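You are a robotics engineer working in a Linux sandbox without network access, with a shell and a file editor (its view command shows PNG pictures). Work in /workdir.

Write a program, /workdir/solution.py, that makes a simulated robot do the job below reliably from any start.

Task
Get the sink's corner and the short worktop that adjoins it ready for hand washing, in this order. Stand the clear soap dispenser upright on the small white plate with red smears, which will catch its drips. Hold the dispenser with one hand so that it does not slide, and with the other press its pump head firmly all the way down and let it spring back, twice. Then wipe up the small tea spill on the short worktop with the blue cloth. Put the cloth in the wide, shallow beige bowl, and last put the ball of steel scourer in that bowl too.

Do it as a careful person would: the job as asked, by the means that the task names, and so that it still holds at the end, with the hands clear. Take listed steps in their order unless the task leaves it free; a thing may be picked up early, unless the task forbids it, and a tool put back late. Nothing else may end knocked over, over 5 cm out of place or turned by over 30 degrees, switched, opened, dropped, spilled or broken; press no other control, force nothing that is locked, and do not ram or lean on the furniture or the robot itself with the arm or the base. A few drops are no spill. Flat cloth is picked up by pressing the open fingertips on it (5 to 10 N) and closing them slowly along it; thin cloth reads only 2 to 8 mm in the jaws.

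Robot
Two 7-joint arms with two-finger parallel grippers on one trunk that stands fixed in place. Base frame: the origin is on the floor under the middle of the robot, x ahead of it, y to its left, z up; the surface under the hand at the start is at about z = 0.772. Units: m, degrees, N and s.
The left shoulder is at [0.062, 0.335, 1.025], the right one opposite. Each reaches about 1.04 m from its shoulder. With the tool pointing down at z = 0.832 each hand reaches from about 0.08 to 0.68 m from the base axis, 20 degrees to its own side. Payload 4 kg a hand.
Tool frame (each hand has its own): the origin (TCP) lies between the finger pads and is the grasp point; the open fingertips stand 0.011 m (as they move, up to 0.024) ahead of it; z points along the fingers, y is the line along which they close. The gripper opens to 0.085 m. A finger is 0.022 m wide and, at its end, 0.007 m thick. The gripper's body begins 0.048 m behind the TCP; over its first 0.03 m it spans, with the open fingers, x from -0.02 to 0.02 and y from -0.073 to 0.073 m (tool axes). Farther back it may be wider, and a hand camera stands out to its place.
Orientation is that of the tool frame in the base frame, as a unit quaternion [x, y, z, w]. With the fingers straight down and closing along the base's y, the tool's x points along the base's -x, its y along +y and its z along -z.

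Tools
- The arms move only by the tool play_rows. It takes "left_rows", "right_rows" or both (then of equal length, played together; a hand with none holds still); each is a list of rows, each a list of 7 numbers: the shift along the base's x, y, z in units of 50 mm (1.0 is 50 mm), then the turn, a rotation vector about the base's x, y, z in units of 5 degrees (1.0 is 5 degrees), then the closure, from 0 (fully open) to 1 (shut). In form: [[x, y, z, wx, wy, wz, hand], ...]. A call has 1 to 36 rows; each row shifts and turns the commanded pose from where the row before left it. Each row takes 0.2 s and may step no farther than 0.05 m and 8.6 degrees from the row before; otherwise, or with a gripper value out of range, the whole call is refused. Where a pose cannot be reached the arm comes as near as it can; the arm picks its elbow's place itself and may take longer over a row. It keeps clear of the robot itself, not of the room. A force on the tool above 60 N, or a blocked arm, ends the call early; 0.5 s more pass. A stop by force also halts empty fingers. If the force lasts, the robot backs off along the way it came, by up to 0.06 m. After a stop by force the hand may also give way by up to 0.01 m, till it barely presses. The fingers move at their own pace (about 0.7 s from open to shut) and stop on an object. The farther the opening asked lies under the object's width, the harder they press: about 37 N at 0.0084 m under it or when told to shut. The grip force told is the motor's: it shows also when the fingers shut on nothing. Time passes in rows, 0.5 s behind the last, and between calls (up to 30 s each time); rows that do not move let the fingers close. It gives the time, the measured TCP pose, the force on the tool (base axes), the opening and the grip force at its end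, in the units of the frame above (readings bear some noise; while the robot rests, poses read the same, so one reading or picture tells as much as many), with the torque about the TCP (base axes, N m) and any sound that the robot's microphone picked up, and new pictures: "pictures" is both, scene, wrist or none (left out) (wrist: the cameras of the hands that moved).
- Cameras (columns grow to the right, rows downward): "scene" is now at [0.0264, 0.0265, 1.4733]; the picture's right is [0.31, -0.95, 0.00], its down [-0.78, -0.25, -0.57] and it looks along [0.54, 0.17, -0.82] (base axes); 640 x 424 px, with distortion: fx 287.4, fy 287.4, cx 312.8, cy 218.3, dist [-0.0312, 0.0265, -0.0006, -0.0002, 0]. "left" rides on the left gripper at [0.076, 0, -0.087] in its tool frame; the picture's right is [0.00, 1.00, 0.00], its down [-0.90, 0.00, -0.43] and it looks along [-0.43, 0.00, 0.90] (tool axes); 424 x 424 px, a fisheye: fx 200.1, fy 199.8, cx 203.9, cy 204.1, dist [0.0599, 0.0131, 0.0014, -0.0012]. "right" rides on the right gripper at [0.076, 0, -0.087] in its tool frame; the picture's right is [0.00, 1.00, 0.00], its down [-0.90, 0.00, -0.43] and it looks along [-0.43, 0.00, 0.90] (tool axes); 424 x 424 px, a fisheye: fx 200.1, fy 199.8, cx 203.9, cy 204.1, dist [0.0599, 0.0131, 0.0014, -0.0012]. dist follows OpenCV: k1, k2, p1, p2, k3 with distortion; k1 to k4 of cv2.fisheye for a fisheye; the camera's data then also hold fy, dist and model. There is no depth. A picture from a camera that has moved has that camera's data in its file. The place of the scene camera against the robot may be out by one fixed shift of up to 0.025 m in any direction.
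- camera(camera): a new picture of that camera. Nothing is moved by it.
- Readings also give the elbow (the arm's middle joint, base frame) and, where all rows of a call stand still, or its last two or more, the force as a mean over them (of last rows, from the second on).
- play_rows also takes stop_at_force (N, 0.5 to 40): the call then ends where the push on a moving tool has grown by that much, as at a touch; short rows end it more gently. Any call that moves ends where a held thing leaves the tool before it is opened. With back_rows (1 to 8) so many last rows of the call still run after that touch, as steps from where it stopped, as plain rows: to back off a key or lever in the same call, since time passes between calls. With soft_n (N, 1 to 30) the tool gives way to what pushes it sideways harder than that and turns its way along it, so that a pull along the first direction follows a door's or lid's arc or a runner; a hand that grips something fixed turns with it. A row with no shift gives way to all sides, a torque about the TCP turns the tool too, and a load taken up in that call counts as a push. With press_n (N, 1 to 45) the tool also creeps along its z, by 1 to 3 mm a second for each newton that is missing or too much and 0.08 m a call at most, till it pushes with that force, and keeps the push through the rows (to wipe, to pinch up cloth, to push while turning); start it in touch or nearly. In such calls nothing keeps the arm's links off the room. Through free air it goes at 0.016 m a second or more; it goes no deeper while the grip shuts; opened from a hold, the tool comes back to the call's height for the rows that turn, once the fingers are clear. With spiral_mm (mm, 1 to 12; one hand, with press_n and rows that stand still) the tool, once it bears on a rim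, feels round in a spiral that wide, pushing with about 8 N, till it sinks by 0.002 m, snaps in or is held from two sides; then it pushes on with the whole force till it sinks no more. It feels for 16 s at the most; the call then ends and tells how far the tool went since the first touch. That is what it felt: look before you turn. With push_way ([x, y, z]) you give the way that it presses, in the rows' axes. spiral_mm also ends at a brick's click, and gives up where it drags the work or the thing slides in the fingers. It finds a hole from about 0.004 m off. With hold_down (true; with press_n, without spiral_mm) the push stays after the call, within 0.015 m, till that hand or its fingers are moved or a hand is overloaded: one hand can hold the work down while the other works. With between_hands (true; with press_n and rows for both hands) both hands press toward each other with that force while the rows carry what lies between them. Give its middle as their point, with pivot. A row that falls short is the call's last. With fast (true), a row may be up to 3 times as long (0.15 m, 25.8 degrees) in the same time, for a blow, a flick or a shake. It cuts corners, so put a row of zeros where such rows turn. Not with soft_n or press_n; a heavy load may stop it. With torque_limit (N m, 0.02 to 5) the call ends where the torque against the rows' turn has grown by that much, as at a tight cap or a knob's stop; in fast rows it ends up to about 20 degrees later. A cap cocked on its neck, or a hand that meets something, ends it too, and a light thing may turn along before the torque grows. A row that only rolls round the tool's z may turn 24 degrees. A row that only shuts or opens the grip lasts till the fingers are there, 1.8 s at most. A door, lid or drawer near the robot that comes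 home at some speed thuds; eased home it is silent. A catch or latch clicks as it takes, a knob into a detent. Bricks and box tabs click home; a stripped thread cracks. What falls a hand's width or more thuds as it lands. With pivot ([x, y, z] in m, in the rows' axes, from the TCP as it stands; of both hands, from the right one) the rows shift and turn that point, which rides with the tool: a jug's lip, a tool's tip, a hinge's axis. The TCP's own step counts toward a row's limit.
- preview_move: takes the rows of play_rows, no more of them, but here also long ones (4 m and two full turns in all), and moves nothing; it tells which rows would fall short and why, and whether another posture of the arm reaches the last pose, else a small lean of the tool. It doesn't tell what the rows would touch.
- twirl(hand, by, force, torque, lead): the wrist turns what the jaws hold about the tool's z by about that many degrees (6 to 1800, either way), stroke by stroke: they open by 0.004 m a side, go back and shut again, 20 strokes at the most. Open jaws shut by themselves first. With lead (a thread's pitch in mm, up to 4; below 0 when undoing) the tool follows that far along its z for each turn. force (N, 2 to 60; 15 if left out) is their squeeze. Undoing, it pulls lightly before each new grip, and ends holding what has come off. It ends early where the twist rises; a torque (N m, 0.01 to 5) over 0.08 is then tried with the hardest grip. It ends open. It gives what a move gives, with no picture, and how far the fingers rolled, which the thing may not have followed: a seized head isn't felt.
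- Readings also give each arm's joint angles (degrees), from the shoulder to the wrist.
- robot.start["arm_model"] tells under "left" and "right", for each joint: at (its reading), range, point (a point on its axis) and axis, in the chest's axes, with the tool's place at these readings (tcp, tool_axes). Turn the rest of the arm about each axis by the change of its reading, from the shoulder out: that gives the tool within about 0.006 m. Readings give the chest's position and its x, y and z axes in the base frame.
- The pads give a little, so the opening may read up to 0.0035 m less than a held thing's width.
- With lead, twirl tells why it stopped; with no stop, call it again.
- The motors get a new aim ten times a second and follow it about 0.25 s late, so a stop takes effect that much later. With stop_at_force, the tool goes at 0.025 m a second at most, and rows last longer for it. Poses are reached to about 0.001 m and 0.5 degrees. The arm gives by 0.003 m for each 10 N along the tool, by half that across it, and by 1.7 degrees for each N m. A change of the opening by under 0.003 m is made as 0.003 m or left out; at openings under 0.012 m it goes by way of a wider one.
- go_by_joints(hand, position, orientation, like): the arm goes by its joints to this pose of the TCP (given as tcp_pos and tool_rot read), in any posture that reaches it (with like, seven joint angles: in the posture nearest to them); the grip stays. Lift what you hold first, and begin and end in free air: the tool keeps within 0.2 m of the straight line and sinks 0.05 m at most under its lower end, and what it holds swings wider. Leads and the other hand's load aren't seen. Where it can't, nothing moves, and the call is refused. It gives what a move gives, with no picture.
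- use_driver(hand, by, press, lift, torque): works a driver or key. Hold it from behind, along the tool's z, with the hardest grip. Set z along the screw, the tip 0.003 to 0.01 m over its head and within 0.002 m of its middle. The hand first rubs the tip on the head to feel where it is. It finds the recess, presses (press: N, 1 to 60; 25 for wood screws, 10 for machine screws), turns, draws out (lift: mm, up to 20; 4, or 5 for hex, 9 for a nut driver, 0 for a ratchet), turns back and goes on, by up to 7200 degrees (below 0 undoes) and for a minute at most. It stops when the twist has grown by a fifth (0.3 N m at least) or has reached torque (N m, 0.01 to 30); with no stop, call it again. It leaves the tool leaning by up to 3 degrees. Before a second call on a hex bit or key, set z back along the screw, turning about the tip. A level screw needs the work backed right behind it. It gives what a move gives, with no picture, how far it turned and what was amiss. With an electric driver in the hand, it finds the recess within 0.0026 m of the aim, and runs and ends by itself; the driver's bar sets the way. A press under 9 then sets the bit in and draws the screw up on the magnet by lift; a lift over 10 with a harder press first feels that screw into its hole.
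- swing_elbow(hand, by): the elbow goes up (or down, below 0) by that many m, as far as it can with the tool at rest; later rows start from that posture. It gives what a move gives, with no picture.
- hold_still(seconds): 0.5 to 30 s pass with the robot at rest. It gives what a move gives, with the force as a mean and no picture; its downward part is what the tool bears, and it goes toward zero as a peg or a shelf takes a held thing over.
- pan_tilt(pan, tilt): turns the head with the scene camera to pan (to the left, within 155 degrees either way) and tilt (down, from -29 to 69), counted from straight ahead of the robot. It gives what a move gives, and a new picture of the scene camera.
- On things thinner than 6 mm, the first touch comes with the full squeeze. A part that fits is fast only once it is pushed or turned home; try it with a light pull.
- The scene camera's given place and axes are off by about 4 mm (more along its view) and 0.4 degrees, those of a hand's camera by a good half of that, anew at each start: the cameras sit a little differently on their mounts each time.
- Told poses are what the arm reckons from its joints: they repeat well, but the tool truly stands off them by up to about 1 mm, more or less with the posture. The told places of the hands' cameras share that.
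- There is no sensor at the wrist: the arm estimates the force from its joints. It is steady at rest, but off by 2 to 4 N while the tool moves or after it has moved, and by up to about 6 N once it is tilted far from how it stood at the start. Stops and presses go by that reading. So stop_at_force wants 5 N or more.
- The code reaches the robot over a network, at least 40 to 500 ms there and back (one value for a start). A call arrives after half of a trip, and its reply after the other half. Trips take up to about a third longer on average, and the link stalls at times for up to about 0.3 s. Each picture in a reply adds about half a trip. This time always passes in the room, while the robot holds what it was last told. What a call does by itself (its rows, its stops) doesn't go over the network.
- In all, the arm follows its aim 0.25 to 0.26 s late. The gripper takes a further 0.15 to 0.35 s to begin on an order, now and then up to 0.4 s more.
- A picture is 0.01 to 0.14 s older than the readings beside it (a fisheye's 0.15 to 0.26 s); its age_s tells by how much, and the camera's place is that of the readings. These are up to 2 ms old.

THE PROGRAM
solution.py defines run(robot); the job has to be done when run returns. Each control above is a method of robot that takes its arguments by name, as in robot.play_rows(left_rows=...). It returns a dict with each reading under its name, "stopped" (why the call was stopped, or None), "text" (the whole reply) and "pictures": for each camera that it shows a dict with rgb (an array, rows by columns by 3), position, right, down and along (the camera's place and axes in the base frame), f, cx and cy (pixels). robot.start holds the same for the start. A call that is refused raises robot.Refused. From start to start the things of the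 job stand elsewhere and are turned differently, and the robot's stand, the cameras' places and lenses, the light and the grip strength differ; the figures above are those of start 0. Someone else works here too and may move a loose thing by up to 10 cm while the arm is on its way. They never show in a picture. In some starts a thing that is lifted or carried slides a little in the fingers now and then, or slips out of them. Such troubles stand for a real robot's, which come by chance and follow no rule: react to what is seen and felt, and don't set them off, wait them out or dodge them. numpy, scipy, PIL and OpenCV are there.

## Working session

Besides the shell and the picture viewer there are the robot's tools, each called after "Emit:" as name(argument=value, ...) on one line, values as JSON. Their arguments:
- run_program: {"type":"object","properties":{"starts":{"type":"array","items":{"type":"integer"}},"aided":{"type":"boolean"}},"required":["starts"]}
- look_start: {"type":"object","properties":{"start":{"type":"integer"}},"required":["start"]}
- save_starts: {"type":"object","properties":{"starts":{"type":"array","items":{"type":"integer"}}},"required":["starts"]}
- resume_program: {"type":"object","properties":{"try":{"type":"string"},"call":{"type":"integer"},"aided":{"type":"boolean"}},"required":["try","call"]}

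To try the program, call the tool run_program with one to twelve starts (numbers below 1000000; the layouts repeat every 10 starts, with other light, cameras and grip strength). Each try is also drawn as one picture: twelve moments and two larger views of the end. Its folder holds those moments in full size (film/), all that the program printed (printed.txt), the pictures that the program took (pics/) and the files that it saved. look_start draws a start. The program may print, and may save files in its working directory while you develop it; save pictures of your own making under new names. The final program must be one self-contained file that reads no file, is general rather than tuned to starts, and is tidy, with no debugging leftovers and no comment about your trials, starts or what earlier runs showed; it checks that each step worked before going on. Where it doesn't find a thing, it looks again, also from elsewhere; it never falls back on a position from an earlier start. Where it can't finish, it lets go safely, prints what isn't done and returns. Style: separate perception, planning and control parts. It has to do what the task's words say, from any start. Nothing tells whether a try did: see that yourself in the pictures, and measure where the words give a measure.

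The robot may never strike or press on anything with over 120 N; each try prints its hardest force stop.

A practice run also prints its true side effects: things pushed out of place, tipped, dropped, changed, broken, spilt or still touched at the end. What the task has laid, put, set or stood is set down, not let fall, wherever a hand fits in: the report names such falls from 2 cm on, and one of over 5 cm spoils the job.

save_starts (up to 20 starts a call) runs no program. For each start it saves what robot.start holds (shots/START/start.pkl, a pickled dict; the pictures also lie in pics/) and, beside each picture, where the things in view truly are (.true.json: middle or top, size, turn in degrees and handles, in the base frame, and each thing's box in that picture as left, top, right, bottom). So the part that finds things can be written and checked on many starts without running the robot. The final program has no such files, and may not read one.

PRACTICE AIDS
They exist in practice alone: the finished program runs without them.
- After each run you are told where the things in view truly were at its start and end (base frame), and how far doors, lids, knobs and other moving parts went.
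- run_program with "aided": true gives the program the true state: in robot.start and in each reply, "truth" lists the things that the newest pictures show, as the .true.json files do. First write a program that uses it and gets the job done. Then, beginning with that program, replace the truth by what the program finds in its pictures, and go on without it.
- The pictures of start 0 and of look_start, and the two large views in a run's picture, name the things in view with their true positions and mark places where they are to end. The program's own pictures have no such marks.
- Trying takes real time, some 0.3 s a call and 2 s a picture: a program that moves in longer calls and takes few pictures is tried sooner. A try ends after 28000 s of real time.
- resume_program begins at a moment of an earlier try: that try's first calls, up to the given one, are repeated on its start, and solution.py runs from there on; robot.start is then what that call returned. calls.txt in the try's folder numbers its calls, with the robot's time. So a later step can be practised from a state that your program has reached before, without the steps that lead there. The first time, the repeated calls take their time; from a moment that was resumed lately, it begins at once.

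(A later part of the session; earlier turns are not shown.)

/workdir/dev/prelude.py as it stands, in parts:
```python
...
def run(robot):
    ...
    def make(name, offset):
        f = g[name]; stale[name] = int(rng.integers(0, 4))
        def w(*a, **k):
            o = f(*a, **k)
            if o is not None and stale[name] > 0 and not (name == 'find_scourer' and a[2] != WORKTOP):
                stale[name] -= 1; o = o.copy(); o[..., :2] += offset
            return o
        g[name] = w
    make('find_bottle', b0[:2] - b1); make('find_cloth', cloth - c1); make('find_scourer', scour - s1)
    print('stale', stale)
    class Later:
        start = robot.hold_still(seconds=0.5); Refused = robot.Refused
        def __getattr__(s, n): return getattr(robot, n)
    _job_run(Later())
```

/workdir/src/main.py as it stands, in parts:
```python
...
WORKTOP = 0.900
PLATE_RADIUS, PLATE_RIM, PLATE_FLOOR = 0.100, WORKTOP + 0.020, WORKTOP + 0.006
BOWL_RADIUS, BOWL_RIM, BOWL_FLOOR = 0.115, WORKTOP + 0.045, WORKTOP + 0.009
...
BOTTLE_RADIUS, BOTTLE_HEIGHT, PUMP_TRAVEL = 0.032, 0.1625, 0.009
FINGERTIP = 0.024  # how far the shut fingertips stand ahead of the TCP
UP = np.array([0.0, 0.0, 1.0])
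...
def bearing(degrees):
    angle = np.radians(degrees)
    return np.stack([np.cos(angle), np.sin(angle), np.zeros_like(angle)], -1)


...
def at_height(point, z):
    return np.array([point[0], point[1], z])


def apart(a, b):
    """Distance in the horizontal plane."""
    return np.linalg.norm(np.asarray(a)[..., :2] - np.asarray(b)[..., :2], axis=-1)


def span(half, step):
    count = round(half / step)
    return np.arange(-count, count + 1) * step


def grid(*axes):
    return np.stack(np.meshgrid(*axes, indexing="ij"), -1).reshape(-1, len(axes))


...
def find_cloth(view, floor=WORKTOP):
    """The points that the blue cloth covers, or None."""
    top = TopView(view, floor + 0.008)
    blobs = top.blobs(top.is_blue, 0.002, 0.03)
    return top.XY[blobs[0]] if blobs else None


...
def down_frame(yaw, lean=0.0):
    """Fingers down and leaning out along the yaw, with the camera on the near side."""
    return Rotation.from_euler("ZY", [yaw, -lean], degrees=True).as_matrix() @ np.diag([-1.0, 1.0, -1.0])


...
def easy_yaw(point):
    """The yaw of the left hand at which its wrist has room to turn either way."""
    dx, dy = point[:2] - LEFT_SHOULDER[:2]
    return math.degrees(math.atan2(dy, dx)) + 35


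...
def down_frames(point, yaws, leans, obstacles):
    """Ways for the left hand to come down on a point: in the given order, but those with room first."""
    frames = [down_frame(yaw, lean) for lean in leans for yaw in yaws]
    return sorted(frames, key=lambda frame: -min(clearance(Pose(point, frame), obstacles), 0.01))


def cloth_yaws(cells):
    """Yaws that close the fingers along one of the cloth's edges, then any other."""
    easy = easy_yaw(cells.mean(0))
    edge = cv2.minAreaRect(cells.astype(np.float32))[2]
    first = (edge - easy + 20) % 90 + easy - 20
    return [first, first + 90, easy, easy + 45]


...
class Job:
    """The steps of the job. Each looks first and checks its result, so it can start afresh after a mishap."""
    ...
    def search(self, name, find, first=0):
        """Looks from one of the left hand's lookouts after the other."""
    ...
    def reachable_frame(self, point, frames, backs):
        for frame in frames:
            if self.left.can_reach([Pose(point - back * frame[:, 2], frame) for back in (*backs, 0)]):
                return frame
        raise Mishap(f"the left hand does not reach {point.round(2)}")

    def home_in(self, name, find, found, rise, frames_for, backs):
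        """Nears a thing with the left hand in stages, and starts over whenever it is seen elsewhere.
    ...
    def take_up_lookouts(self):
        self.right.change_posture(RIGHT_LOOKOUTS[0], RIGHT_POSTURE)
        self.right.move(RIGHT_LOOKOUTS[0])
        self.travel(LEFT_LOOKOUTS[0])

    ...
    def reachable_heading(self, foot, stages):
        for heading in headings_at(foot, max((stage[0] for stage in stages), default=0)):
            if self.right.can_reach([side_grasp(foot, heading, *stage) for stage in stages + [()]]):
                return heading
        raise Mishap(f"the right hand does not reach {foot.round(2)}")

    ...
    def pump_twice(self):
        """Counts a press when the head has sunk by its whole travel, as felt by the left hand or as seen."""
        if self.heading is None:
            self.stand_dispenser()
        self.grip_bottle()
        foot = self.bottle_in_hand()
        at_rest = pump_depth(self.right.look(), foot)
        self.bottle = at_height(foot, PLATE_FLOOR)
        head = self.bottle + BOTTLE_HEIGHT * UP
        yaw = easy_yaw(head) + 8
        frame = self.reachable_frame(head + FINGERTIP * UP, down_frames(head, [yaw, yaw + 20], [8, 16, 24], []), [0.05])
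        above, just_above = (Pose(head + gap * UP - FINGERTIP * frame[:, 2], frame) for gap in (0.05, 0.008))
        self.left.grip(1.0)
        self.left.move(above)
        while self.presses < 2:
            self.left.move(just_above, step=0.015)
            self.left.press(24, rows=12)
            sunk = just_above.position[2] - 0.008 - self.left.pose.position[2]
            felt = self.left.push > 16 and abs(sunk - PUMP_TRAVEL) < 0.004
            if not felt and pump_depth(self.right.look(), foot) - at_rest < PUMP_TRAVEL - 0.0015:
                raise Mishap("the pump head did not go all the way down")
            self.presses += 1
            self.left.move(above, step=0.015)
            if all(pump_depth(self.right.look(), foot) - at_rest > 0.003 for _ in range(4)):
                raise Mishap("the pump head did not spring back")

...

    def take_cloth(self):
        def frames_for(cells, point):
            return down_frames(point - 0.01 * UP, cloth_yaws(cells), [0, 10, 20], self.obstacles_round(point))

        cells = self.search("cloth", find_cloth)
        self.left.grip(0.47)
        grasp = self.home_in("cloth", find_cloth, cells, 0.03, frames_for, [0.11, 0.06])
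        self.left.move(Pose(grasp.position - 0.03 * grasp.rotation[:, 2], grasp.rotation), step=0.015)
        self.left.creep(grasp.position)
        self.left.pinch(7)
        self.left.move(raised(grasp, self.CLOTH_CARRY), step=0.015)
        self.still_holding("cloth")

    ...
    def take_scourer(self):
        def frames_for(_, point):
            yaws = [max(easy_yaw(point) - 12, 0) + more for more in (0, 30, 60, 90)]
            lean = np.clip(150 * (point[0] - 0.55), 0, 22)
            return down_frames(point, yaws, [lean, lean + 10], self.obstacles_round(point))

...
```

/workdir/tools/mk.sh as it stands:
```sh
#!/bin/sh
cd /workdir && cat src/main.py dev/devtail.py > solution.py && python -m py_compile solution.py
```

Emit:
run_program(starts=[3010,3011,3013,3015,3018,3019])

```text
start 3010: the program ran to its end; ended at 292 s after 208 calls; force stops 0; side effects: none; picture: runs/020_start3010/film.png
truly, at the start (base frame, m): clear soap dispenser middle [0.627, -0.197, 0.972], turned 77.0 degrees; side plate middle [0.447, -0.08, 0.91], turned -90.0 degrees; soap pump middle [0.634, -0.195, 1.056], slid to -0.0 (shut 0.0, open 0.009); blue scouring cloth middle [0.594, 0.129, 0.912], its own corners [[0.539, 0.162, 0.901], [0.561, 0.072, 0.901], [0.639, 0.106, 0.931], [0.639, 0.192, 0.901]], 94% lying open; pasta bowl middle [0.37, 0.408, 0.922], turned -170.0 degrees; steel scourer middle [0.697, 0.202, 0.912], turned -26.0 degrees; cold tap middle [0.705, -0.764, 1.154], turned to 0.0 degrees (shut 0.0, open 90.0)
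truly, at the end (base frame, m): clear soap dispenser middle [0.444, -0.075, 0.978], turned 139.0 degrees; side plate middle [0.448, -0.08, 0.91], turned -90.0 degrees; soap pump middle [0.446, -0.068, 1.062], slid to -0.0 (shut 0.0, open 0.009); blue scouring cloth middle [0.386, 0.423, 0.919], its own corners [[0.342, 0.42, 0.907], [0.369, 0.36, 0.907], [0.426, 0.404, 0.936], [0.416, 0.49, 0.953]], 86% lying open; pasta bowl middle [0.37, 0.408, 0.922], turned -170.0 degrees; steel scourer middle [0.371, 0.408, 0.923], turned -21.0 degrees; creased paper towel middle [0.729, -0.287, 0.932], its own corners [[0.725, -0.225, 0.9], [0.762, -0.316, 0.9], [0.781, -0.339, 0.961], [0.711, -0.247, 0.973]], 29% lying open; yellow sponge middle [0.782, -0.388, 0.911]
truly, parts that move: soap pump slides from 0 (shut) to 9 (open) mm: -0 at the start, -0 to 9 on the way, -0 at the end; cold tap turns from 0 (shut) to 90 (open) degrees: 0 at the start, 0 to 0 on the way, 0 at the end; right pan cupboard door turns from 0 (shut) to 108 (open) degrees: 0 at the start, 0 to 0 on the way, 0 at the end; food waste caddy lid turns from 0 (shut) to 108 (open) degrees: -0 at the start, -0 to -0 on the way, -0 at the end; food waste caddy handle turns from -94 (shut) to 94 (open) degrees: -94 at the start, -94 to -94 on the way, -94 at the end; left pan cupboard door turns from 0 (shut) to 108 (open) degrees: 0 at the start, 0 to 0 on the way, 0 at the end
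drop wipe [0.387, 0.1336, 1.0066]
A try to wipe up the spill ended early: the left hand was stopped: the held thing left the tool.
drop cloth [0.3891, 0.3793, 1.0071]
A try to put the cloth in the bowl ended early: the left hand was stopped: the held thing left the tool.
drop scourer [0.636, 0.2192, 0.9851]
A try to put the scourer in the bowl ended early: the left hand was stopped: the held thing left the tool.
The job is done.
t 290.8 pics 55 calls 208

start 3011: the program ran to its end; ended at 295 s after 233 calls; force stops 0; side effects: none; picture: runs/020_start3011/film.png
truly, at the start (base frame, m): clear soap dispenser middle [0.511, -0.206, 0.972], turned 128.0 degrees; side plate middle [0.447, -0.03, 0.91], turned -90.0 degrees; soap pump middle [0.514, -0.199, 1.056], slid to -0.0 (shut 0.0, open 0.009); blue scouring cloth middle [0.594, 0.179, 0.912], its own corners [[0.539, 0.212, 0.901], [0.561, 0.122, 0.901], [0.639, 0.156, 0.931], [0.639, 0.242, 0.901]], 94% lying open; pasta bowl middle [0.336, 0.471, 0.922], turned 180.0 degrees; steel scourer middle [0.735, 0.08, 0.912], turned -45.0 degrees
truly, at the end (base frame, m): clear soap dispenser middle [0.445, -0.028, 0.978], turned 140.0 degrees; side plate middle [0.448, -0.03, 0.91], turned -90.0 degrees; soap pump middle [0.447, -0.02, 1.062], slid to -0.0 (shut 0.0, open 0.009); blue scouring cloth middle [0.33, 0.476, 0.916], its own corners [[0.27, 0.459, 0.926], [0.336, 0.411, 0.918], [0.382, 0.485, 0.923], [0.336, 0.549, 0.941]], 93% lying open; pasta bowl middle [0.335, 0.471, 0.922], turned -180.0 degrees; steel scourer middle [0.339, 0.472, 0.923], turned 101.0 degrees; creased paper towel middle [0.729, -0.237, 0.932], its own corners [[0.725, -0.175, 0.9], [0.762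, -0.266, 0.9], [0.781, -0.289, 0.961], [0.711, -0.197, 0.973]], 29% lying open; yellow sponge middle [0.782, -0.338, 0.911]
truly, parts that move: soap pump slides from 0 (shut) to 9 (open) mm: -0 at the start, -0 to 9 on the way, -0 at the end; hot tap turns from 0 (shut) to 90 (open) degrees: 0 at the start, 0 to 0 on the way, 0 at the end; swivel spout turns from 0 (shut) to 80 (open) degrees: 0 at the start, 0 to 0 on the way, 0 at the end; cold tap turns from 0 (shut) to 90 (open) degrees: 0 at the start, 0 to 0 on the way, 0 at the end; right pan cupboard door turns from 0 (shut) to 108 (open) degrees: 0 at the start, 0 to 0 on the way, 0 at the end; food waste caddy lid turns from 0 (shut) to 108 (open) degrees: -0 at the start, -0 to -0 on the way, -0 at the end; food waste caddy handle turns from -94 (shut) to 94 (open) degrees: -94 at the start, -94 to -94 on the way, -94 at the end; left pan cupboard door turns from 0 (shut) to 108 (open) degrees: 0 at the start, 0 to 0 on the way, 0 at the end
drop wipe [0.4752, 0.2343, 1.0126]
A try to wipe up the spill ended early: the left hand was stopped: the held thing left the tool.
drop cloth [0.3828, 0.4078, 1.008]
A try to put the cloth in the bowl ended early: the left hand was stopped: the held thing left the tool.
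drop scourer [0.6758, 0.1073, 0.9849]
A try to put the scourer in the bowl ended early: the left hand was stopped: the held thing left the tool.
The job is done.
t 294.8 pics 60 calls 233

start 3013: the program ran to its end; ended at 302 s after 228 calls; force stops 0; side effects: none; picture: runs/020_start3013/film.png
truly, at the start (base frame, m): clear soap dispenser middle [0.529, -0.293, 0.972], turned -172.0 degrees; side plate middle [0.397, -0.08, 0.91], turned -90.0 degrees; soap pump middle [0.525, -0.287, 1.056], slid to -0.0 (shut 0.0, open 0.009); blue scouring cloth middle [0.544, 0.129, 0.912], its own corners [[0.489, 0.162, 0.901], [0.511, 0.072, 0.901], [0.589, 0.106, 0.931], [0.589, 0.192, 0.901]], 94% lying open; pasta bowl middle [0.409, 0.386, 0.922], turned 111.0 degrees; steel scourer middle [0.731, 0.018, 0.912], turned -82.0 degrees
truly, at the end (base frame, m): clear soap dispenser middle [0.4, -0.076, 0.978], turned 175.0 degrees; side plate middle [0.398, -0.08, 0.91], turned -90.0 degrees; soap pump middle [0.397, -0.069, 1.062], slid to -0.0 (shut 0.0, open 0.009); blue scouring cloth middle [0.397, 0.409, 0.916], its own corners [[0.343, 0.377, 0.922], [0.424, 0.35, 0.907], [0.441, 0.433, 0.925], [0.38, 0.478, 0.948]], 88% lying open; pasta bowl middle [0.403, 0.397, 0.922], turned 116.0 degrees; steel scourer middle [0.406, 0.397, 0.923], turned -147.0 degrees; creased paper towel middle [0.679, -0.287, 0.932], its own corners [[0.675, -0.225, 0.9], [0.712, -0.316, 0.9], [0.731, -0.339, 0.961], [0.661, -0.247, 0.973]], 29% lying open; yellow sponge middle [0.732, -0.388, 0.911]; coffee pot middle [0.69, 0.39, 1.0], turned -120.0 degrees
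truly, parts that move: soap pump slides from 0 (shut) to 9 (open) mm: -0 at the start, -0 to 9 on the way, -0 at the end; hot tap turns from 0 (shut) to 90 (open) degrees: 0 at the start, 0 to 0 on the way, 0 at the end; cold tap turns from 0 (shut) to 90 (open) degrees: 0 at the start, 0 to 0 on the way, 0 at the end; right pan cupboard door turns from 0 (shut) to 108 (open) degrees: 0 at the start, 0 to 0 on the way, 0 at the end; food waste caddy handle turns from -94 (shut) to 94 (open) degrees: -94 at the start, -94 to -94 on the way, -94 at the end; food waste caddy lid turns from 0 (shut) to 108 (open) degrees: -0 at the start, -0 to -0 on the way, -0 at the end
drop cloth [0.4254, 0.3201, 1.0093]
A try to put the cloth in the bowl ended early: the left hand was stopped: the held thing left the tool.
A try to put the cloth in the bowl ended early: the cloth does not lie inside the bowl.
A try to put the cloth in the bowl ended early: the cloth is not in the fingers.
drop scourer [0.4741, 0.3109, 0.9849]
A try to put the scourer in the bowl ended early: the left hand was stopped: the held thing left the tool.
The job is done.
t 302.1 pics 59 calls 228

start 3015: the program ran to its end; ended at 375 s after 226 calls; force stops 0; side effects: none; picture: runs/020_start3015/film.png
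truly, at the start (base frame, m): clear soap dispenser middle [0.639, -0.245, 0.972], turned 150.0 degrees; side plate middle [0.447, -0.13, 0.91], turned -90.0 degrees; soap pump middle [0.64, -0.237, 1.056], slid to -0.0 (shut 0.0, open 0.009); blue scouring cloth middle [0.594, 0.079, 0.912], its own corners [[0.539, 0.112, 0.901], [0.561, 0.022, 0.901], [0.639, 0.056, 0.931], [0.639, 0.142, 0.901]], 94% lying open; pasta bowl middle [0.353, 0.32, 0.922], turned 176.0 degrees; steel scourer middle [0.685, -0.041, 0.912], turned -109.0 degrees
truly, at the end (base frame, m): clear soap dispenser middle [0.448, -0.133, 0.978], turned -171.0 degrees; side plate middle [0.447, -0.13, 0.91], turned -90.0 degrees; soap pump middle [0.444, -0.126, 1.062], slid to -0.0 (shut 0.0, open 0.009); blue scouring cloth middle [0.327, 0.301, 0.916], its own corners [[0.385, 0.304, 0.907], [0.346, 0.362, 0.907], [0.273, 0.306, 0.923], [0.307, 0.233, 0.947]], 91% lying open; pasta bowl middle [0.332, 0.312, 0.922], turned -158.0 degrees; steel scourer middle [0.342, 0.298, 0.925], turned 54.0 degrees; creased paper towel middle [0.729, -0.337, 0.932], its own corners [[0.725, -0.275, 0.9], [0.762, -0.366, 0.9], [0.781, -0.389, 0.961], [0.711, -0.297, 0.973]], 29% lying open; yellow sponge middle [0.782, -0.438, 0.911]; coffee pot middle [0.74, 0.34, 1.0], turned -120.0 degrees
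truly, parts that move: soap pump slides from 0 (shut) to 9 (open) mm: -0 at the start, -0 to 9 on the way, -0 at the end; right pan cupboard door turns from 0 (shut) to 108 (open) degrees: 0 at the start, 0 to 0 on the way, 0 at the end; food waste caddy lid turns from 0 (shut) to 108 (open) degrees: -0 at the start, -0 to -0 on the way, -0 at the end; food waste caddy handle turns from -94 (shut) to 94 (open) degrees: -94 at the start, -94 to -94 on the way, -94 at the end; left pan cupboard door turns from 0 (shut) to 108 (open) degrees: 0 at the start, 0 to 0 on the way, 0 at the end
drop cloth [0.4443, 0.2063, 1.0103]
A try to put the cloth in the bowl ended early: the left hand was stopped: the held thing left the tool.
A try to put the cloth in the bowl ended early: the left hand was stopped: stopped in row 4 (left hand): the held thing left the tool; the commanded pose is now the measured one.
drop scourer [0.4317, 0.2019, 0.9848]
A try to put the scourer in the bowl ended early: the left hand was stopped: the held thing left the tool.
The job is done.
t 374.1 pics 59 calls 226

start 3018: the program ran to its end; ended at 293 s after 231 calls; force stops 0; side effects: none; picture: runs/020_start3018/film.png
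truly, at the start (base frame, m): clear soap dispenser middle [0.498, -0.193, 0.972], turned -25.0 degrees; side plate middle [0.447, -0.03, 0.91], turned -90.0 degrees; soap pump middle [0.498, -0.201, 1.056], slid to -0.0 (shut 0.0, open 0.009); blue scouring cloth middle [0.594, 0.179, 0.912], its own corners [[0.539, 0.212, 0.901], [0.561, 0.122, 0.901], [0.639, 0.156, 0.931], [0.639, 0.242, 0.901]], 94% lying open; pasta bowl middle [0.371, 0.422, 0.922], turned -175.0 degrees; steel scourer middle [0.774, 0.016, 0.912], turned 96.0 degrees
truly, at the end (base frame, m): clear soap dispenser middle [0.444, -0.026, 0.978], turned 122.0 degrees; side plate middle [0.448, -0.03, 0.91], turned -90.0 degrees; soap pump middle [0.448, -0.019, 1.062], slid to -0.0 (shut 0.0, open 0.009); blue scouring cloth middle [0.387, 0.402, 0.927], its own corners [[0.332, 0.389, 0.908], [0.372, 0.34, 0.941], [0.433, 0.401, 0.947], [0.404, 0.475, 0.924]], 83% lying open; pasta bowl middle [0.371, 0.422, 0.922], turned -175.0 degrees; steel scourer middle [0.366, 0.43, 0.925], turned 156.0 degrees; creased paper towel middle [0.729, -0.237, 0.932], its own corners [[0.725, -0.175, 0.9], [0.762, -0.266, 0.9], [0.781, -0.289, 0.961], [0.711, -0.197, 0.973]], 29% lying open; yellow sponge middle [0.782, -0.338, 0.911]
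truly, parts that move: soap pump slides from 0 (shut) to 9 (open) mm: -0 at the start, -0 to 9 on the way, -0 at the end; hot tap turns from 0 (shut) to 90 (open) degrees: 0 at the start, 0 to 0 on the way, 0 at the end; swivel spout turns from 0 (shut) to 80 (open) degrees: 0 at the start, 0 to 0 on the way, 0 at the end; cold tap turns from 0 (shut) to 90 (open) degrees: 0 at the start, 0 to 0 on the way, 0 at the end; right pan cupboard door turns from 0 (shut) to 108 (open) degrees: 0 at the start, 0 to 0 on the way, 0 at the end; food waste caddy lid turns from 0 (shut) to 108 (open) degrees: -0 at the start, -0 to -0 on the way, -0 at the end; food waste caddy handle turns from -94 (shut) to 94 (open) degrees: -94 at the start, -94 to -94 on the way, -94 at the end; left pan cupboard door turns from 0 (shut) to 108 (open) degrees: 0 at the start, 0 to 0 on the way, 0 at the end
drop wipe [0.3896, 0.1818, 1.0068]
A try to wipe up the spill ended early: the left hand was stopped: the held thing left the tool.
drop cloth [0.4128, 0.3649, 1.0083]
A try to put the cloth in the bowl ended early: the left hand was stopped: the held thing left the tool.
drop scourer [0.6683, 0.1037, 0.9848]
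A try to put the scourer in the bowl ended early: the left hand was stopped: the held thing left the tool.
The job is done.
t 292.4 pics 59 calls 231

start 3019: the program ran to its end; ended at 291 s after 206 calls; force stops 0; side effects: none; picture: runs/020_start3019/film.png
truly, at the start (base frame, m): clear soap dispenser middle [0.586, -0.261, 0.972], turned -162.0 degrees; side plate middle [0.447, -0.08, 0.91], turned -90.0 degrees; soap pump middle [0.581, -0.256, 1.056], slid to -0.0 (shut 0.0, open 0.009); blue scouring cloth middle [0.594, 0.129, 0.912], its own corners [[0.539, 0.162, 0.901], [0.561, 0.072, 0.901], [0.639, 0.106, 0.931], [0.639, 0.192, 0.901]], 94% lying open; pasta bowl middle [0.398, 0.391, 0.922], turned -5.0 degrees; steel scourer middle [0.773, 0.112, 0.912], turned 121.0 degrees
truly, at the end (base frame, m): clear soap dispenser middle [0.445, -0.073, 0.978], turned -175.0 degrees; side plate middle [0.448, -0.08, 0.91], turned -90.0 degrees; soap pump middle [0.441, -0.067, 1.062], slid to -0.0 (shut 0.0, open 0.009); blue scouring cloth middle [0.408, 0.365, 0.925], its own corners [[0.352, 0.383, 0.908], [0.365, 0.321, 0.941], [0.441, 0.349, 0.953], [0.457, 0.425, 0.927]], 79% lying open; pasta bowl middle [0.397, 0.395, 0.922], turned -6.0 degrees; steel scourer middle [0.398, 0.4, 0.923], turned -106.0 degrees; creased paper towel middle [0.729, -0.287, 0.932], its own corners [[0.725, -0.225, 0.9], [0.762, -0.316, 0.9], [0.781, -0.339, 0.961], [0.711, -0.247, 0.973]], 29% lying open; yellow sponge middle [0.782, -0.388, 0.911]
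truly, parts that move: soap pump slides from 0 (shut) to 9 (open) mm: -0 at the start, -0 to 9 on the way, -0 at the end; hot tap turns from 0 (shut) to 90 (open) degrees: 0 at the start, 0 to 0 on the way, 0 at the end; swivel spout turns from 0 (shut) to 80 (open) degrees: 0 at the start, 0 to 0 on the way, 0 at the end; cold tap turns from 0 (shut) to 90 (open) degrees: 0 at the start, 0 to 0 on the way, 0 at the end; right pan cupboard door turns from 0 (shut) to 108 (open) degrees: 0 at the start, 0 to 0 on the way, 0 at the end; food waste caddy handle turns from -94 (shut) to 94 (open) degrees: -94 at the start, -94 to -94 on the way, -94 at the end; food waste caddy lid turns from 0 (shut) to 108 (open) degrees: -0 at the start, -0 to -0 on the way, -0 at the end; left pan cupboard door turns from 0 (shut) to 108 (open) degrees: 0 at the start, 0 to 0 on the way, 0 at the end
drop cloth [0.4535, 0.2924, 1.0099]
A try to put the cloth in the bowl ended early: the left hand was stopped: the held thing left the tool.
drop scourer [0.5155, 0.3005, 0.9857]
A try to put the scourer in the bowl ended early: the left hand was stopped: the held thing left the tool.
The job is done.
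t 289.9 pics 54 calls 206
```

```bash
cd /workdir && for r in 3015 3013; do echo "#### $r"; awk '/== put_cloth_in_bowl/{f=1} /== take_scourer/{f=0} f' runs/020_start$r/log.txt | sed 's/ q \[[^]]*\]//' | grep -vE "^ *[0-9.]+ c[0-9]+ +R |put_in_bowl|find_bowl" | cut -c1-150 | head -48; done
```

```text
#### 3015
 172.0 c110 == put_cloth_in_bowl
 174.5 c112    L 4  [0.4443, 0.2063, 1.0103] w 0.0022 F [2.7, -1.3, 1.5] 
 176.9 c113    L 5  [0.444, 0.2065, 1.0104] w 0.0421 F [3.0, -0.5, 2.9] 
 179.0 c114    L 1  [0.444, 0.2065, 1.0104] w 0.0 F [3.0, -0.6, 2.9] 
 179.0 c114 !! MISHAP put_cloth_in_bowl the left hand was stopped: the held thing left the tool
 179.0 c114 == back_off
 181.3 c115    L 7  [0.4445, 0.2059, 1.1189] w 0.0 F [2.0, 0.1, 0.7] 
 182.9 c116    L 4  [0.4403, 0.1404, 1.1799] w 0.0 F [-0.4, 0.7, 1.3] 
 184.9 c117    L 1  [0.4403, 0.1407, 1.1795] w 0.0853 F [0.7, 0.5, 1.5] 
 184.9 c117 == put_cloth_in_bowl
 187.5 c119    L 7  [0.3511, 0.3156, 1.095] w 0.0853 F [2.2, -0.5, 0.1] 
 187.5 c120   pic 35 left 
 187.5 c120   find_cloth cells1081@[0.449  0.2042]
 187.5 c120 == take_cloth
 190.3 c121    L 7  [0.4401, 0.1399, 1.1803] w 0.0853 F [2.4, -1.1, 1.2] 
 190.3 c122   pic 36 left 
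 190.3 c122   find_cloth cells1841@[0.4445 0.2095]
 192.5 c123    L 1  [0.44, 0.1399, 1.1803] w 0.0454 F [2.3, -1.1, 1.3] 
 196.9 c125    L 16  [0.4602, 0.1763, 1.0329] w 0.0454 F [2.3, 1.0, 2.2] 
 196.9 c126   pic 37 left 
 196.9 c126   find_cloth cells3367@[0.4321 0.2288]
 199.2 c128    L 3  [0.4418, 0.1922, 1.0336] w 0.0454 F [1.0, -0.6, 1.4] 
 199.2 c129   pic 38 left 
 199.2 c129   find_cloth cells3071@[0.4353 0.2267]
 201.2 c130    L 3  [0.4403, 0.207, 0.9867] w 0.0454 F [-0.2, -1.5, 1.9] 
 201.2 c131   pic 39 left 
 201.2 c131   find_cloth cells3322@[0.4335 0.2302]
 203.3 c132    L 4  [0.4364, 0.2175, 0.9607] w 0.0464 F [2.3, -3.1, 8.6] 
 204.6 c133    L 2  [0.4355, 0.2213, 0.9577] w 0.0472 F [2.5, -3.1, 6.5] 
 207.0 c134    L 8 {'stop_at_force': 8} [0.4351, 0.2303, 0.9291] w 0.0493 F [2.6, -1.3, 6.1] 
 231.1 c135    L 18 {'press_n': 7} [0.4358, 0.2304, 0.9275] w 0.0259 F [2.7, 0.1, 6.4] 
 232.6 c136    L 7  [0.4327, 0.2316, 0.9741] w 0.0158 F [1.4, -0.3, -1.5] stopped in row 4 (left hand): the held thing left the tool; the commanded po
 232.6 c136 !! MISHAP take_cloth the left hand was stopped: stopped in row 4 (left hand): the held thing left the tool; the commanded pose is now the 
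 232.6 c136 !! MISHAP put_cloth_in_bowl the left hand was stopped: stopped in row 4 (left hand): the held thing left the tool; the commanded pose is n
 232.6 c136 == back_off
 235.2 c137    L 9  [0.4324, 0.2322, 1.1191] w 0.0 F [2.3, -0.2, -0.8] 
 238.8 c138    L 14  [0.4402, 0.1389, 1.1805] w 0.0 F [1.0, 0.7, 1.3] 
 240.8 c139    L 1  [0.4402, 0.1389, 1.1805] w 0.085 F [1.0, 0.9, 1.2] 
 240.8 c139 == put_cloth_in_bowl
 243.4 c141    L 7  [0.3515, 0.318, 1.0947] w 0.085 F [2.5, -1.8, 2.6] 
 243.4 c142   pic 40 left 
 245.5 c144    L 2  [0.3328, 0.3104, 1.0941] w 0.085 F [2.2, 1.1, 0.5] 
 245.5 c145   pic 41 left 
 245.5 c145   find_cloth cells1266@[0.4556 0.2031]
 245.5 c145 == take_cloth
 248.3 c146    L 7  [0.4395, 0.1394, 1.1801] w 0.085 F [2.0, 1.2, 1.8] 
 248.3 c147   pic 42 left 
 248.3 c147   find_cloth cells2103@[0.4607 0.2128]
#### 3013
 137.4 c119 == put_cloth_in_bowl
 139.2 c121    L 5  [0.4254, 0.3201, 1.0093] w 0.0021 F [-0.7, 1.7, 0.0] 
 141.4 c122    L 5  [0.4255, 0.3189, 1.0093] w 0.042 F [0.2, 1.3, -0.1] 
 143.2 c123    L 1  [0.4256, 0.3189, 1.0084] w 0.0 F [0.2, 0.7, -1.1] 
 143.2 c123 !! MISHAP put_cloth_in_bowl the left hand was stopped: the held thing left the tool
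 143.2 c123 == back_off
 145.2 c124    L 7  [0.4258, 0.3197, 1.1192] w 0.0 F [0.1, 1.2, -2.2] 
 146.9 c125    L 6  [0.4402, 0.1395, 1.1792] w 0.0 F [-0.2, 0.9, -1.3] 
 148.7 c126    L 1  [0.4401, 0.1397, 1.1795] w 0.0853 F [-0.2, 0.7, -1.2] 
 148.7 c126 == put_cloth_in_bowl
 150.9 c128    L 8  [0.4077, 0.389, 1.0952] w 0.0853 F [-0.7, 1.5, -2.3] 
 150.9 c129   pic 37 left 
 150.9 c129   find_cloth cells2539@[0.4458 0.3309]
 150.9 c129 == take_cloth
 153.2 c130    L 8  [0.4398, 0.1389, 1.1798] w 0.0853 F [-1.5, 0.1, 1.3] 
 153.2 c131   pic 38 left 
 153.2 c131   find_cloth cells1764@[0.4445 0.3507]
 154.8 c132    L 1  [0.4398, 0.1389, 1.18] w 0.0451 F [-1.5, 0.2, 1.2] 
 157.0 c134    L 8  [0.4443, 0.352, 1.0564] w 0.0451 F [-0.6, -0.1, -0.8] 
 157.0 c135   pic 39 left 
 157.0 c135   find_cloth cells2686@[0.4462 0.3346]
 158.3 c136    L 3  [0.4466, 0.3341, 1.0175] w 0.0451 F [0.1, 1.4, -0.1] 
 158.3 c137   pic 40 left 
 158.3 c137   find_cloth cells2722@[0.4488 0.3381]
 159.8 c138    L 4  [0.4491, 0.3384, 0.9863] w 0.0451 F [0.5, 1.3, 1.5] 
 161.9 c139    L 8 {'stop_at_force': 8} [0.4509, 0.3366, 0.9596] w 0.0456 F [1.2, -2.6, 6.6] 
 180.3 c140    L 18 {'press_n': 7} [0.4484, 0.3392, 0.9351] w 0.0256 F [-4.4, 2.4, 7.0] 
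 182.1 c141    L 6  [0.4492, 0.3367, 1.0024] w 0.0252 F [-0.7, 1.3, -2.4] 
 183.1 c142    L 2  [0.4491, 0.3382, 1.0047] w 0.0252 F [-1.6, 0.5, -2.2] 
 184.3 c144    L 3  [0.4119, 0.3858, 1.0049] w 0.0248 F [-0.6, -0.8, -0.4] 
 184.3 c145   pic 41 left 
 186.1 c146    L 5  [0.412, 0.3857, 0.9556] w 0.0248 F [-0.2, -0.7, -0.4] 
 188.2 c147    L 5 {'stop_at_force': 8} [0.4117, 0.3865, 0.9422] w 0.0 F [-0.9, 1.3, -1.0] stopped in row 5 (left hand): the held thing left the tool;
 189.7 c148    L 1  [0.4118, 0.3864, 0.9423] w 0.0517 F [-0.9, 1.3, -1.0] 
 191.3 c149    L 5  [0.4128, 0.3864, 1.005] w 0.0517 F [0.3, -0.2, -0.2] 
 192.7 c151    L 4  [0.4108, 0.3862, 1.0946] w 0.0517 F [0.2, 1.1, -1.8] 
 192.7 c152   pic 42 left 
 192.7 c152   find_cloth cells2096@[0.3834 0.4228]
 192.7 c152 !! MISHAP put_cloth_in_bowl the cloth does not lie inside the bowl
 192.7 c152 == back_off
 194.0 c153    L 3  [0.411, 0.3863, 1.1187] w 0.0517 F [0.5, 0.7, -0.4] 
 196.2 c154    L 8  [0.4396, 0.1392, 1.1803] w 0.0517 F [0.1, 0.5, -0.5] 
 197.6 c155    L 1  [0.4395, 0.1393, 1.1803] w 0.0853 F [0.2, 0.1, -0.5] 
 197.6 c155 == put_cloth_in_bowl
 199.8 c157    L 8  [0.4127, 0.3864, 1.0949] w 0.0853 F [-0.1, 0.4, -0.4] 
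 199.8 c158   pic 43 left 
 199.8 c158   find_cloth cells2117@[0.3838 0.4226]
 199.8 c158 == take_cloth
```

```bash
cd /workdir && python - <<'E'
s=open('src/main.py').read()
def rep(old,new):
    global s
    assert s.count(old)==1,(s.count(old),old); s=s.replace(old,new)
rep('''def cloth_yaws(cells):''','''def pinch_area(cells, dishes):
    """The part of the cloth that does not lie across the rim of a dish."""
    for dish in dishes:
        beyond = apart(cells, dish.centre) - dish.radius
        if beyond.min() < 0 < beyond.max() and np.abs(beyond).max() > 0.03:
            cells = max(cells[beyond > 0.025], cells[beyond < -0.025], key=len)
    return cells


def cloth_yaws(cells):''')
rep('''    def take_cloth(self):
''','''    def locate_cloth(self, view):
        cells = find_cloth(view)
        return None if cells is None else pinch_area(cells, self.dishes)

    def take_cloth(self):
''')
rep('''        cells = self.search("cloth", find_cloth)
''','''        cells = self.search("cloth", self.locate_cloth)
''')
rep('''self.home_in("cloth", find_cloth, cells''','''self.home_in("cloth", self.locate_cloth, cells''')
open('src/main.py','w').write(s)
E
cat > dev/reach.py <<'E'


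def run(robot):
    job = Job(robot); job.take_up_lookouts()
    job.plate = np.array([0.447, -0.08]); job.bowl = np.array([0.37, 0.41]); job.bottle = at_height(job.plate, PLATE_FLOOR)
    def table(name, xs, ys, f):
        print(name, 'y:', ' '.join('%4d' % round(y * 100) for y in ys))
        for x in xs:
            out = []
            for y in ys:
                try: out.append('%4d' % f(np.array([x, y])))
                except (Mishap, robot.Refused): out.append('   -')
            print(' ' * (len(name) - 1), '%.2f' % x, ' '.join(out))
    lean = lambda f: round(math.degrees(math.acos(-f[2, 2])))
    def pump(p):
        head = at_height(p, PLATE_FLOOR + BOTTLE_HEIGHT); yaw = easy_yaw(head) + 8
        return lean(job.reachable_frame(head + FINGERTIP * UP, down_frames(head, [yaw, yaw + 20], [8, 16, 24], []), [0.05]))
    table('pump', [0.30, 0.42, 0.55], [-0.23, -0.13, -0.03, 0.07], pump)
    def cloth(p):
        cells = p + grid(span(0.045, 0.005), span(0.045, 0.005)) @ np.array([[0.95, 0.3], [-0.3, 0.95]]); point = at_height(p, 0.93)
        return lean(job.reachable_frame(point, down_frames(point - 0.01 * UP, cloth_yaws(cells), [0, 10, 20], []), [0.11, 0.06]))
    table('cloth', [0.30, 0.45, 0.6, 0.70], [-0.02, 0.08, 0.28, 0.45], cloth)
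    def scourer(p):
        point = at_height(p, 0.926); yaws = [max(easy_yaw(point) - 12, 0) + more for more in (0, 30, 60, 90)]; l = np.clip(150 * (point[0] - 0.55), 0, 22)
        return lean(job.reachable_frame(point, down_frames(point, yaws, [l, l + 10], []), [0.11, 0.05]))
    table('scourer', [0.58, 0.70, 0.76, 0.81], [-0.14, -0.08, 0.0, 0.15, 0.30], scourer)
    def bowl(p):
        for z in (BOWL_RIM + 0.15, BOWL_FLOOR + 0.028):
            point = at_height(p, z); f = job.reachable_frame(point, [down_frame(easy_yaw(point) + m) for m in (0, 20, 40)], [])
        return lean(f)
    table('bowl', [0.27, 0.33, 0.52], [0.22, 0.35, 0.47, 0.57], bowl)
    table('bottle', [0.28, 0.33, 0.40, 0.55, 0.70, 0.76], [-0.39, -0.30, -0.2, -0.09], lambda p: job.reachable_heading(at_height(p, WORKTOP), job.BOTTLE_APPROACH))
    table('plate', [0.30, 0.42, 0.55], [-0.23, -0.13, -0.03, 0.07], lambda p: job.reachable_heading(at_height(p, PLATE_FLOOR), []))
E
cat src/main.py dev/reach.py > solution.py && python -m py_compile solution.py
```

```text
(no output)
```

Emit:
run_program(starts=[3020])

```text
start 3020: the program crashed; ended at 10 s after 24 calls; force stops 0; side effects: none; picture: runs/021_start3020/film.png
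truly, at the start (base frame, m): clear soap dispenser middle [0.627, -0.197, 0.972], turned 77.0 degrees; side plate middle [0.447, -0.08, 0.91], turned -90.0 degrees; soap pump middle [0.634, -0.195, 1.056], slid to -0.0 (shut 0.0, open 0.009); blue scouring cloth middle [0.594, 0.129, 0.912], its own corners [[0.539, 0.162, 0.901], [0.561, 0.072, 0.901], [0.639, 0.106, 0.931], [0.639, 0.192, 0.901]], 94% lying open; pasta bowl middle [0.37, 0.408, 0.922], turned -170.0 degrees; steel scourer middle [0.697, 0.202, 0.912], turned -26.0 degrees
truly, at the end (base frame, m): clear soap dispenser middle [0.627, -0.197, 0.972], turned 77.0 degrees; side plate middle [0.447, -0.08, 0.91], turned -90.0 degrees; soap pump middle [0.634, -0.195, 1.056], slid to -0.0 (shut 0.0, open 0.009); blue scouring cloth middle [0.594, 0.129, 0.912], its own corners [[0.539, 0.162, 0.901], [0.561, 0.072, 0.901], [0.639, 0.106, 0.931], [0.639, 0.192, 0.901]], 94% lying open; pasta bowl middle [0.37, 0.408, 0.922], turned -170.0 degrees; steel scourer middle [0.697, 0.202, 0.912], turned -26.0 degrees; creased paper towel middle [0.729, -0.287, 0.932], its own corners [[0.725, -0.225, 0.9], [0.762, -0.316, 0.9], [0.781, -0.339, 0.961], [0.711, -0.247, 0.973]], 29% lying open; yellow sponge middle [0.782, -0.388, 0.911]
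truly, parts that move: soap pump slides from 0 (shut) to 9 (open) mm: -0 at the start, -0 to -0 on the way, -0 at the end; hot tap turns from 0 (shut) to 90 (open) degrees: 0 at the start, 0 to 0 on the way, 0 at the end; swivel spout turns from 0 (shut) to 80 (open) degrees: 0 at the start, 0 to 0 on the way, 0 at the end; cold tap turns from 0 (shut) to 90 (open) degrees: 0 at the start, 0 to 0 on the way, 0 at the end
pump y:  -23  -13   -3    7
    0.30    8    8    8    8
    0.42   16    8    8    8
    0.55    -   16    8    8
cloth y:   -2    8   28   45
Traceback (most recent call last):
  File "solution.py", line 1161, in run
    table('cloth', [0.30, 0.45, 0.6, 0.70], [-0.02, 0.08, 0.28, 0.45], cloth)
    ~~~~~^^^^^^^^^^^^^^^^^^^^^^^^^^^^^^^^^^^^^^^^^^^^^^^^^^^^^^^^^^^^^^^^^^^^
  File "solution.py", line 1150, in table
    try: out.append('%4d' % f(np.array([x, y])))
                            ~^^^^^^^^^^^^^^^^^^
  File "solution.py", line 1160, in cloth
    return lean(job.reachable_frame(point, down_frames(point - 0.01 * UP, cloth_yaws(cells), [0, 10, 20], []), [0.11, 0.06]))
  File "solution.py", line 1153, in <lambda>
    lean = lambda f: round(math.degrees(math.acos(-f[2, 2])))
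                                        ~~~~~~~~~^^^^^^^^^^
ValueError: math domain error
```

```bash
cd /workdir && sed -i 's/math.acos(-f\[2, 2\])/math.acos(min(1, -f[2, 2]))/; s/\[8, 16, 24\]/[8, 16, 24, 32]/; s/\[0, 10, 20\]/[0, 10, 20, 30]/; s/\[l, l + 10\]/[l, l + 10, l + 20]/' dev/reach.py && cat src/main.py dev/reach.py > solution.py && python -m py_compile solution.py
```

```text
(no output)
```

Emit:
run_program(starts=[3020])

```text
start 3020: the program ran to its end; ended at 30 s after 162 calls; force stops 0; side effects: none; picture: runs/022_start3020/film.png
truly, at the start (base frame, m): clear soap dispenser middle [0.627, -0.197, 0.972], turned 77.0 degrees; side plate middle [0.447, -0.08, 0.91], turned -90.0 degrees; soap pump middle [0.634, -0.195, 1.056], slid to -0.0 (shut 0.0, open 0.009); blue scouring cloth middle [0.594, 0.129, 0.912], its own corners [[0.539, 0.162, 0.901], [0.561, 0.072, 0.901], [0.639, 0.106, 0.931], [0.639, 0.192, 0.901]], 94% lying open; pasta bowl middle [0.37, 0.408, 0.922], turned -170.0 degrees; steel scourer middle [0.697, 0.202, 0.912], turned -26.0 degrees
truly, at the end (base frame, m): clear soap dispenser middle [0.627, -0.197, 0.972], turned 77.0 degrees; side plate middle [0.447, -0.08, 0.91], turned -90.0 degrees; soap pump middle [0.634, -0.195, 1.056], slid to -0.0 (shut 0.0, open 0.009); blue scouring cloth middle [0.594, 0.129, 0.912], its own corners [[0.539, 0.162, 0.901], [0.561, 0.072, 0.901], [0.639, 0.106, 0.931], [0.639, 0.192, 0.901]], 94% lying open; pasta bowl middle [0.37, 0.408, 0.922], turned -170.0 degrees; steel scourer middle [0.697, 0.202, 0.912], turned -26.0 degrees; creased paper towel middle [0.729, -0.287, 0.932], its own corners [[0.725, -0.225, 0.9], [0.762,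 -0.316, 0.9], [0.781, -0.339, 0.961], [0.711, -0.247, 0.973]], 29% lying open; yellow sponge middle [0.782, -0.388, 0.911]
truly, parts that move: soap pump slides from 0 (shut) to 9 (open) mm: -0 at the start, -0 to -0 on the way, -0 at the end; hot tap turns from 0 (shut) to 90 (open) degrees: 0 at the start, 0 to 0 on the way, 0 at the end; swivel spout turns from 0 (shut) to 80 (open) degrees: 0 at the start, 0 to 0 on the way, 0 at the end; cold tap turns from 0 (shut) to 90 (open) degrees: 0 at the start, 0 to 0 on the way, 0 at the end
pump y:  -23  -13   -3    7
    0.30    8    8    8    8
    0.42   16    8    8    8
    0.55   32   16    8    8
cloth y:   -2    8   28   45
     0.30    0    0    0    0
     0.45    0    0    0    0
     0.60    0    0    0    0
     0.70   20   10    0    0
scourer y:  -14   -8    0   15   30
       0.58   15    5    5    5    5
       0.70   22   22   22   22   22
       0.76   32   22   22   22   22
       0.81   42   32   22   22   22
bowl y:   22   35   47   57
    0.27    0    0    0    0
    0.33    0    0    0    0
    0.52    0    0    0    0
bottle y:  -39  -30  -20   -9
      0.28   98  113  113  113
      0.33   98  113  113  113
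      0.40   96  101  101  101
      0.55   72   72   72   72
      0.70   36   36   36   36
      0.76   25   25   25   25
plate y:  -23  -13   -3    7
     0.30  113  113  113  113
     0.42   97   97   97   97
     0.55   72   72   72   72
```

```bash
cd /workdir && python - <<'E'
s=open('src/main.py').read()
def rep(old,new):
    global s
    assert s.count(old)==1,(s.count(old),old); s=s.replace(old,new)
rep('''        frame = self.reachable_frame(head + FINGERTIP * UP, down_frames(head, [yaw, yaw + 20], [8, 16, 24], []), [0.05])
''','''        frames = down_frames(head, [yaw, yaw + 20], [8, 16, 24, 32], [])
        frame = self.reachable_frame(head + FINGERTIP * UP, frames, [0.05])
''')
rep('cloth_yaws(cells), [0, 10, 20], self','cloth_yaws(cells), [0, 10, 20, 30], self')
rep('[lean, lean + 10], self','[lean, lean + 10, lean + 20], self')
open('src/main.py','w').write(s)
p=open('dev/prelude.py').read()
p=p.replace("    print('stale', stale)","    make('find_plate', 0.1 * bearing(rng.uniform(-10, 100))[:2]); make('find_bowl', 0.1 * bearing(rng.uniform(-90, 90))[:2]); stale['find_plate'] = min(stale['find_plate'], 2)\n    print('stale', stale)")
open('dev/prelude.py','w').write(p)
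E
cat src/main.py dev/prelude.py dev/devtail.py > solution.py && python -m py_compile solution.py
```

```text
(no output)
```

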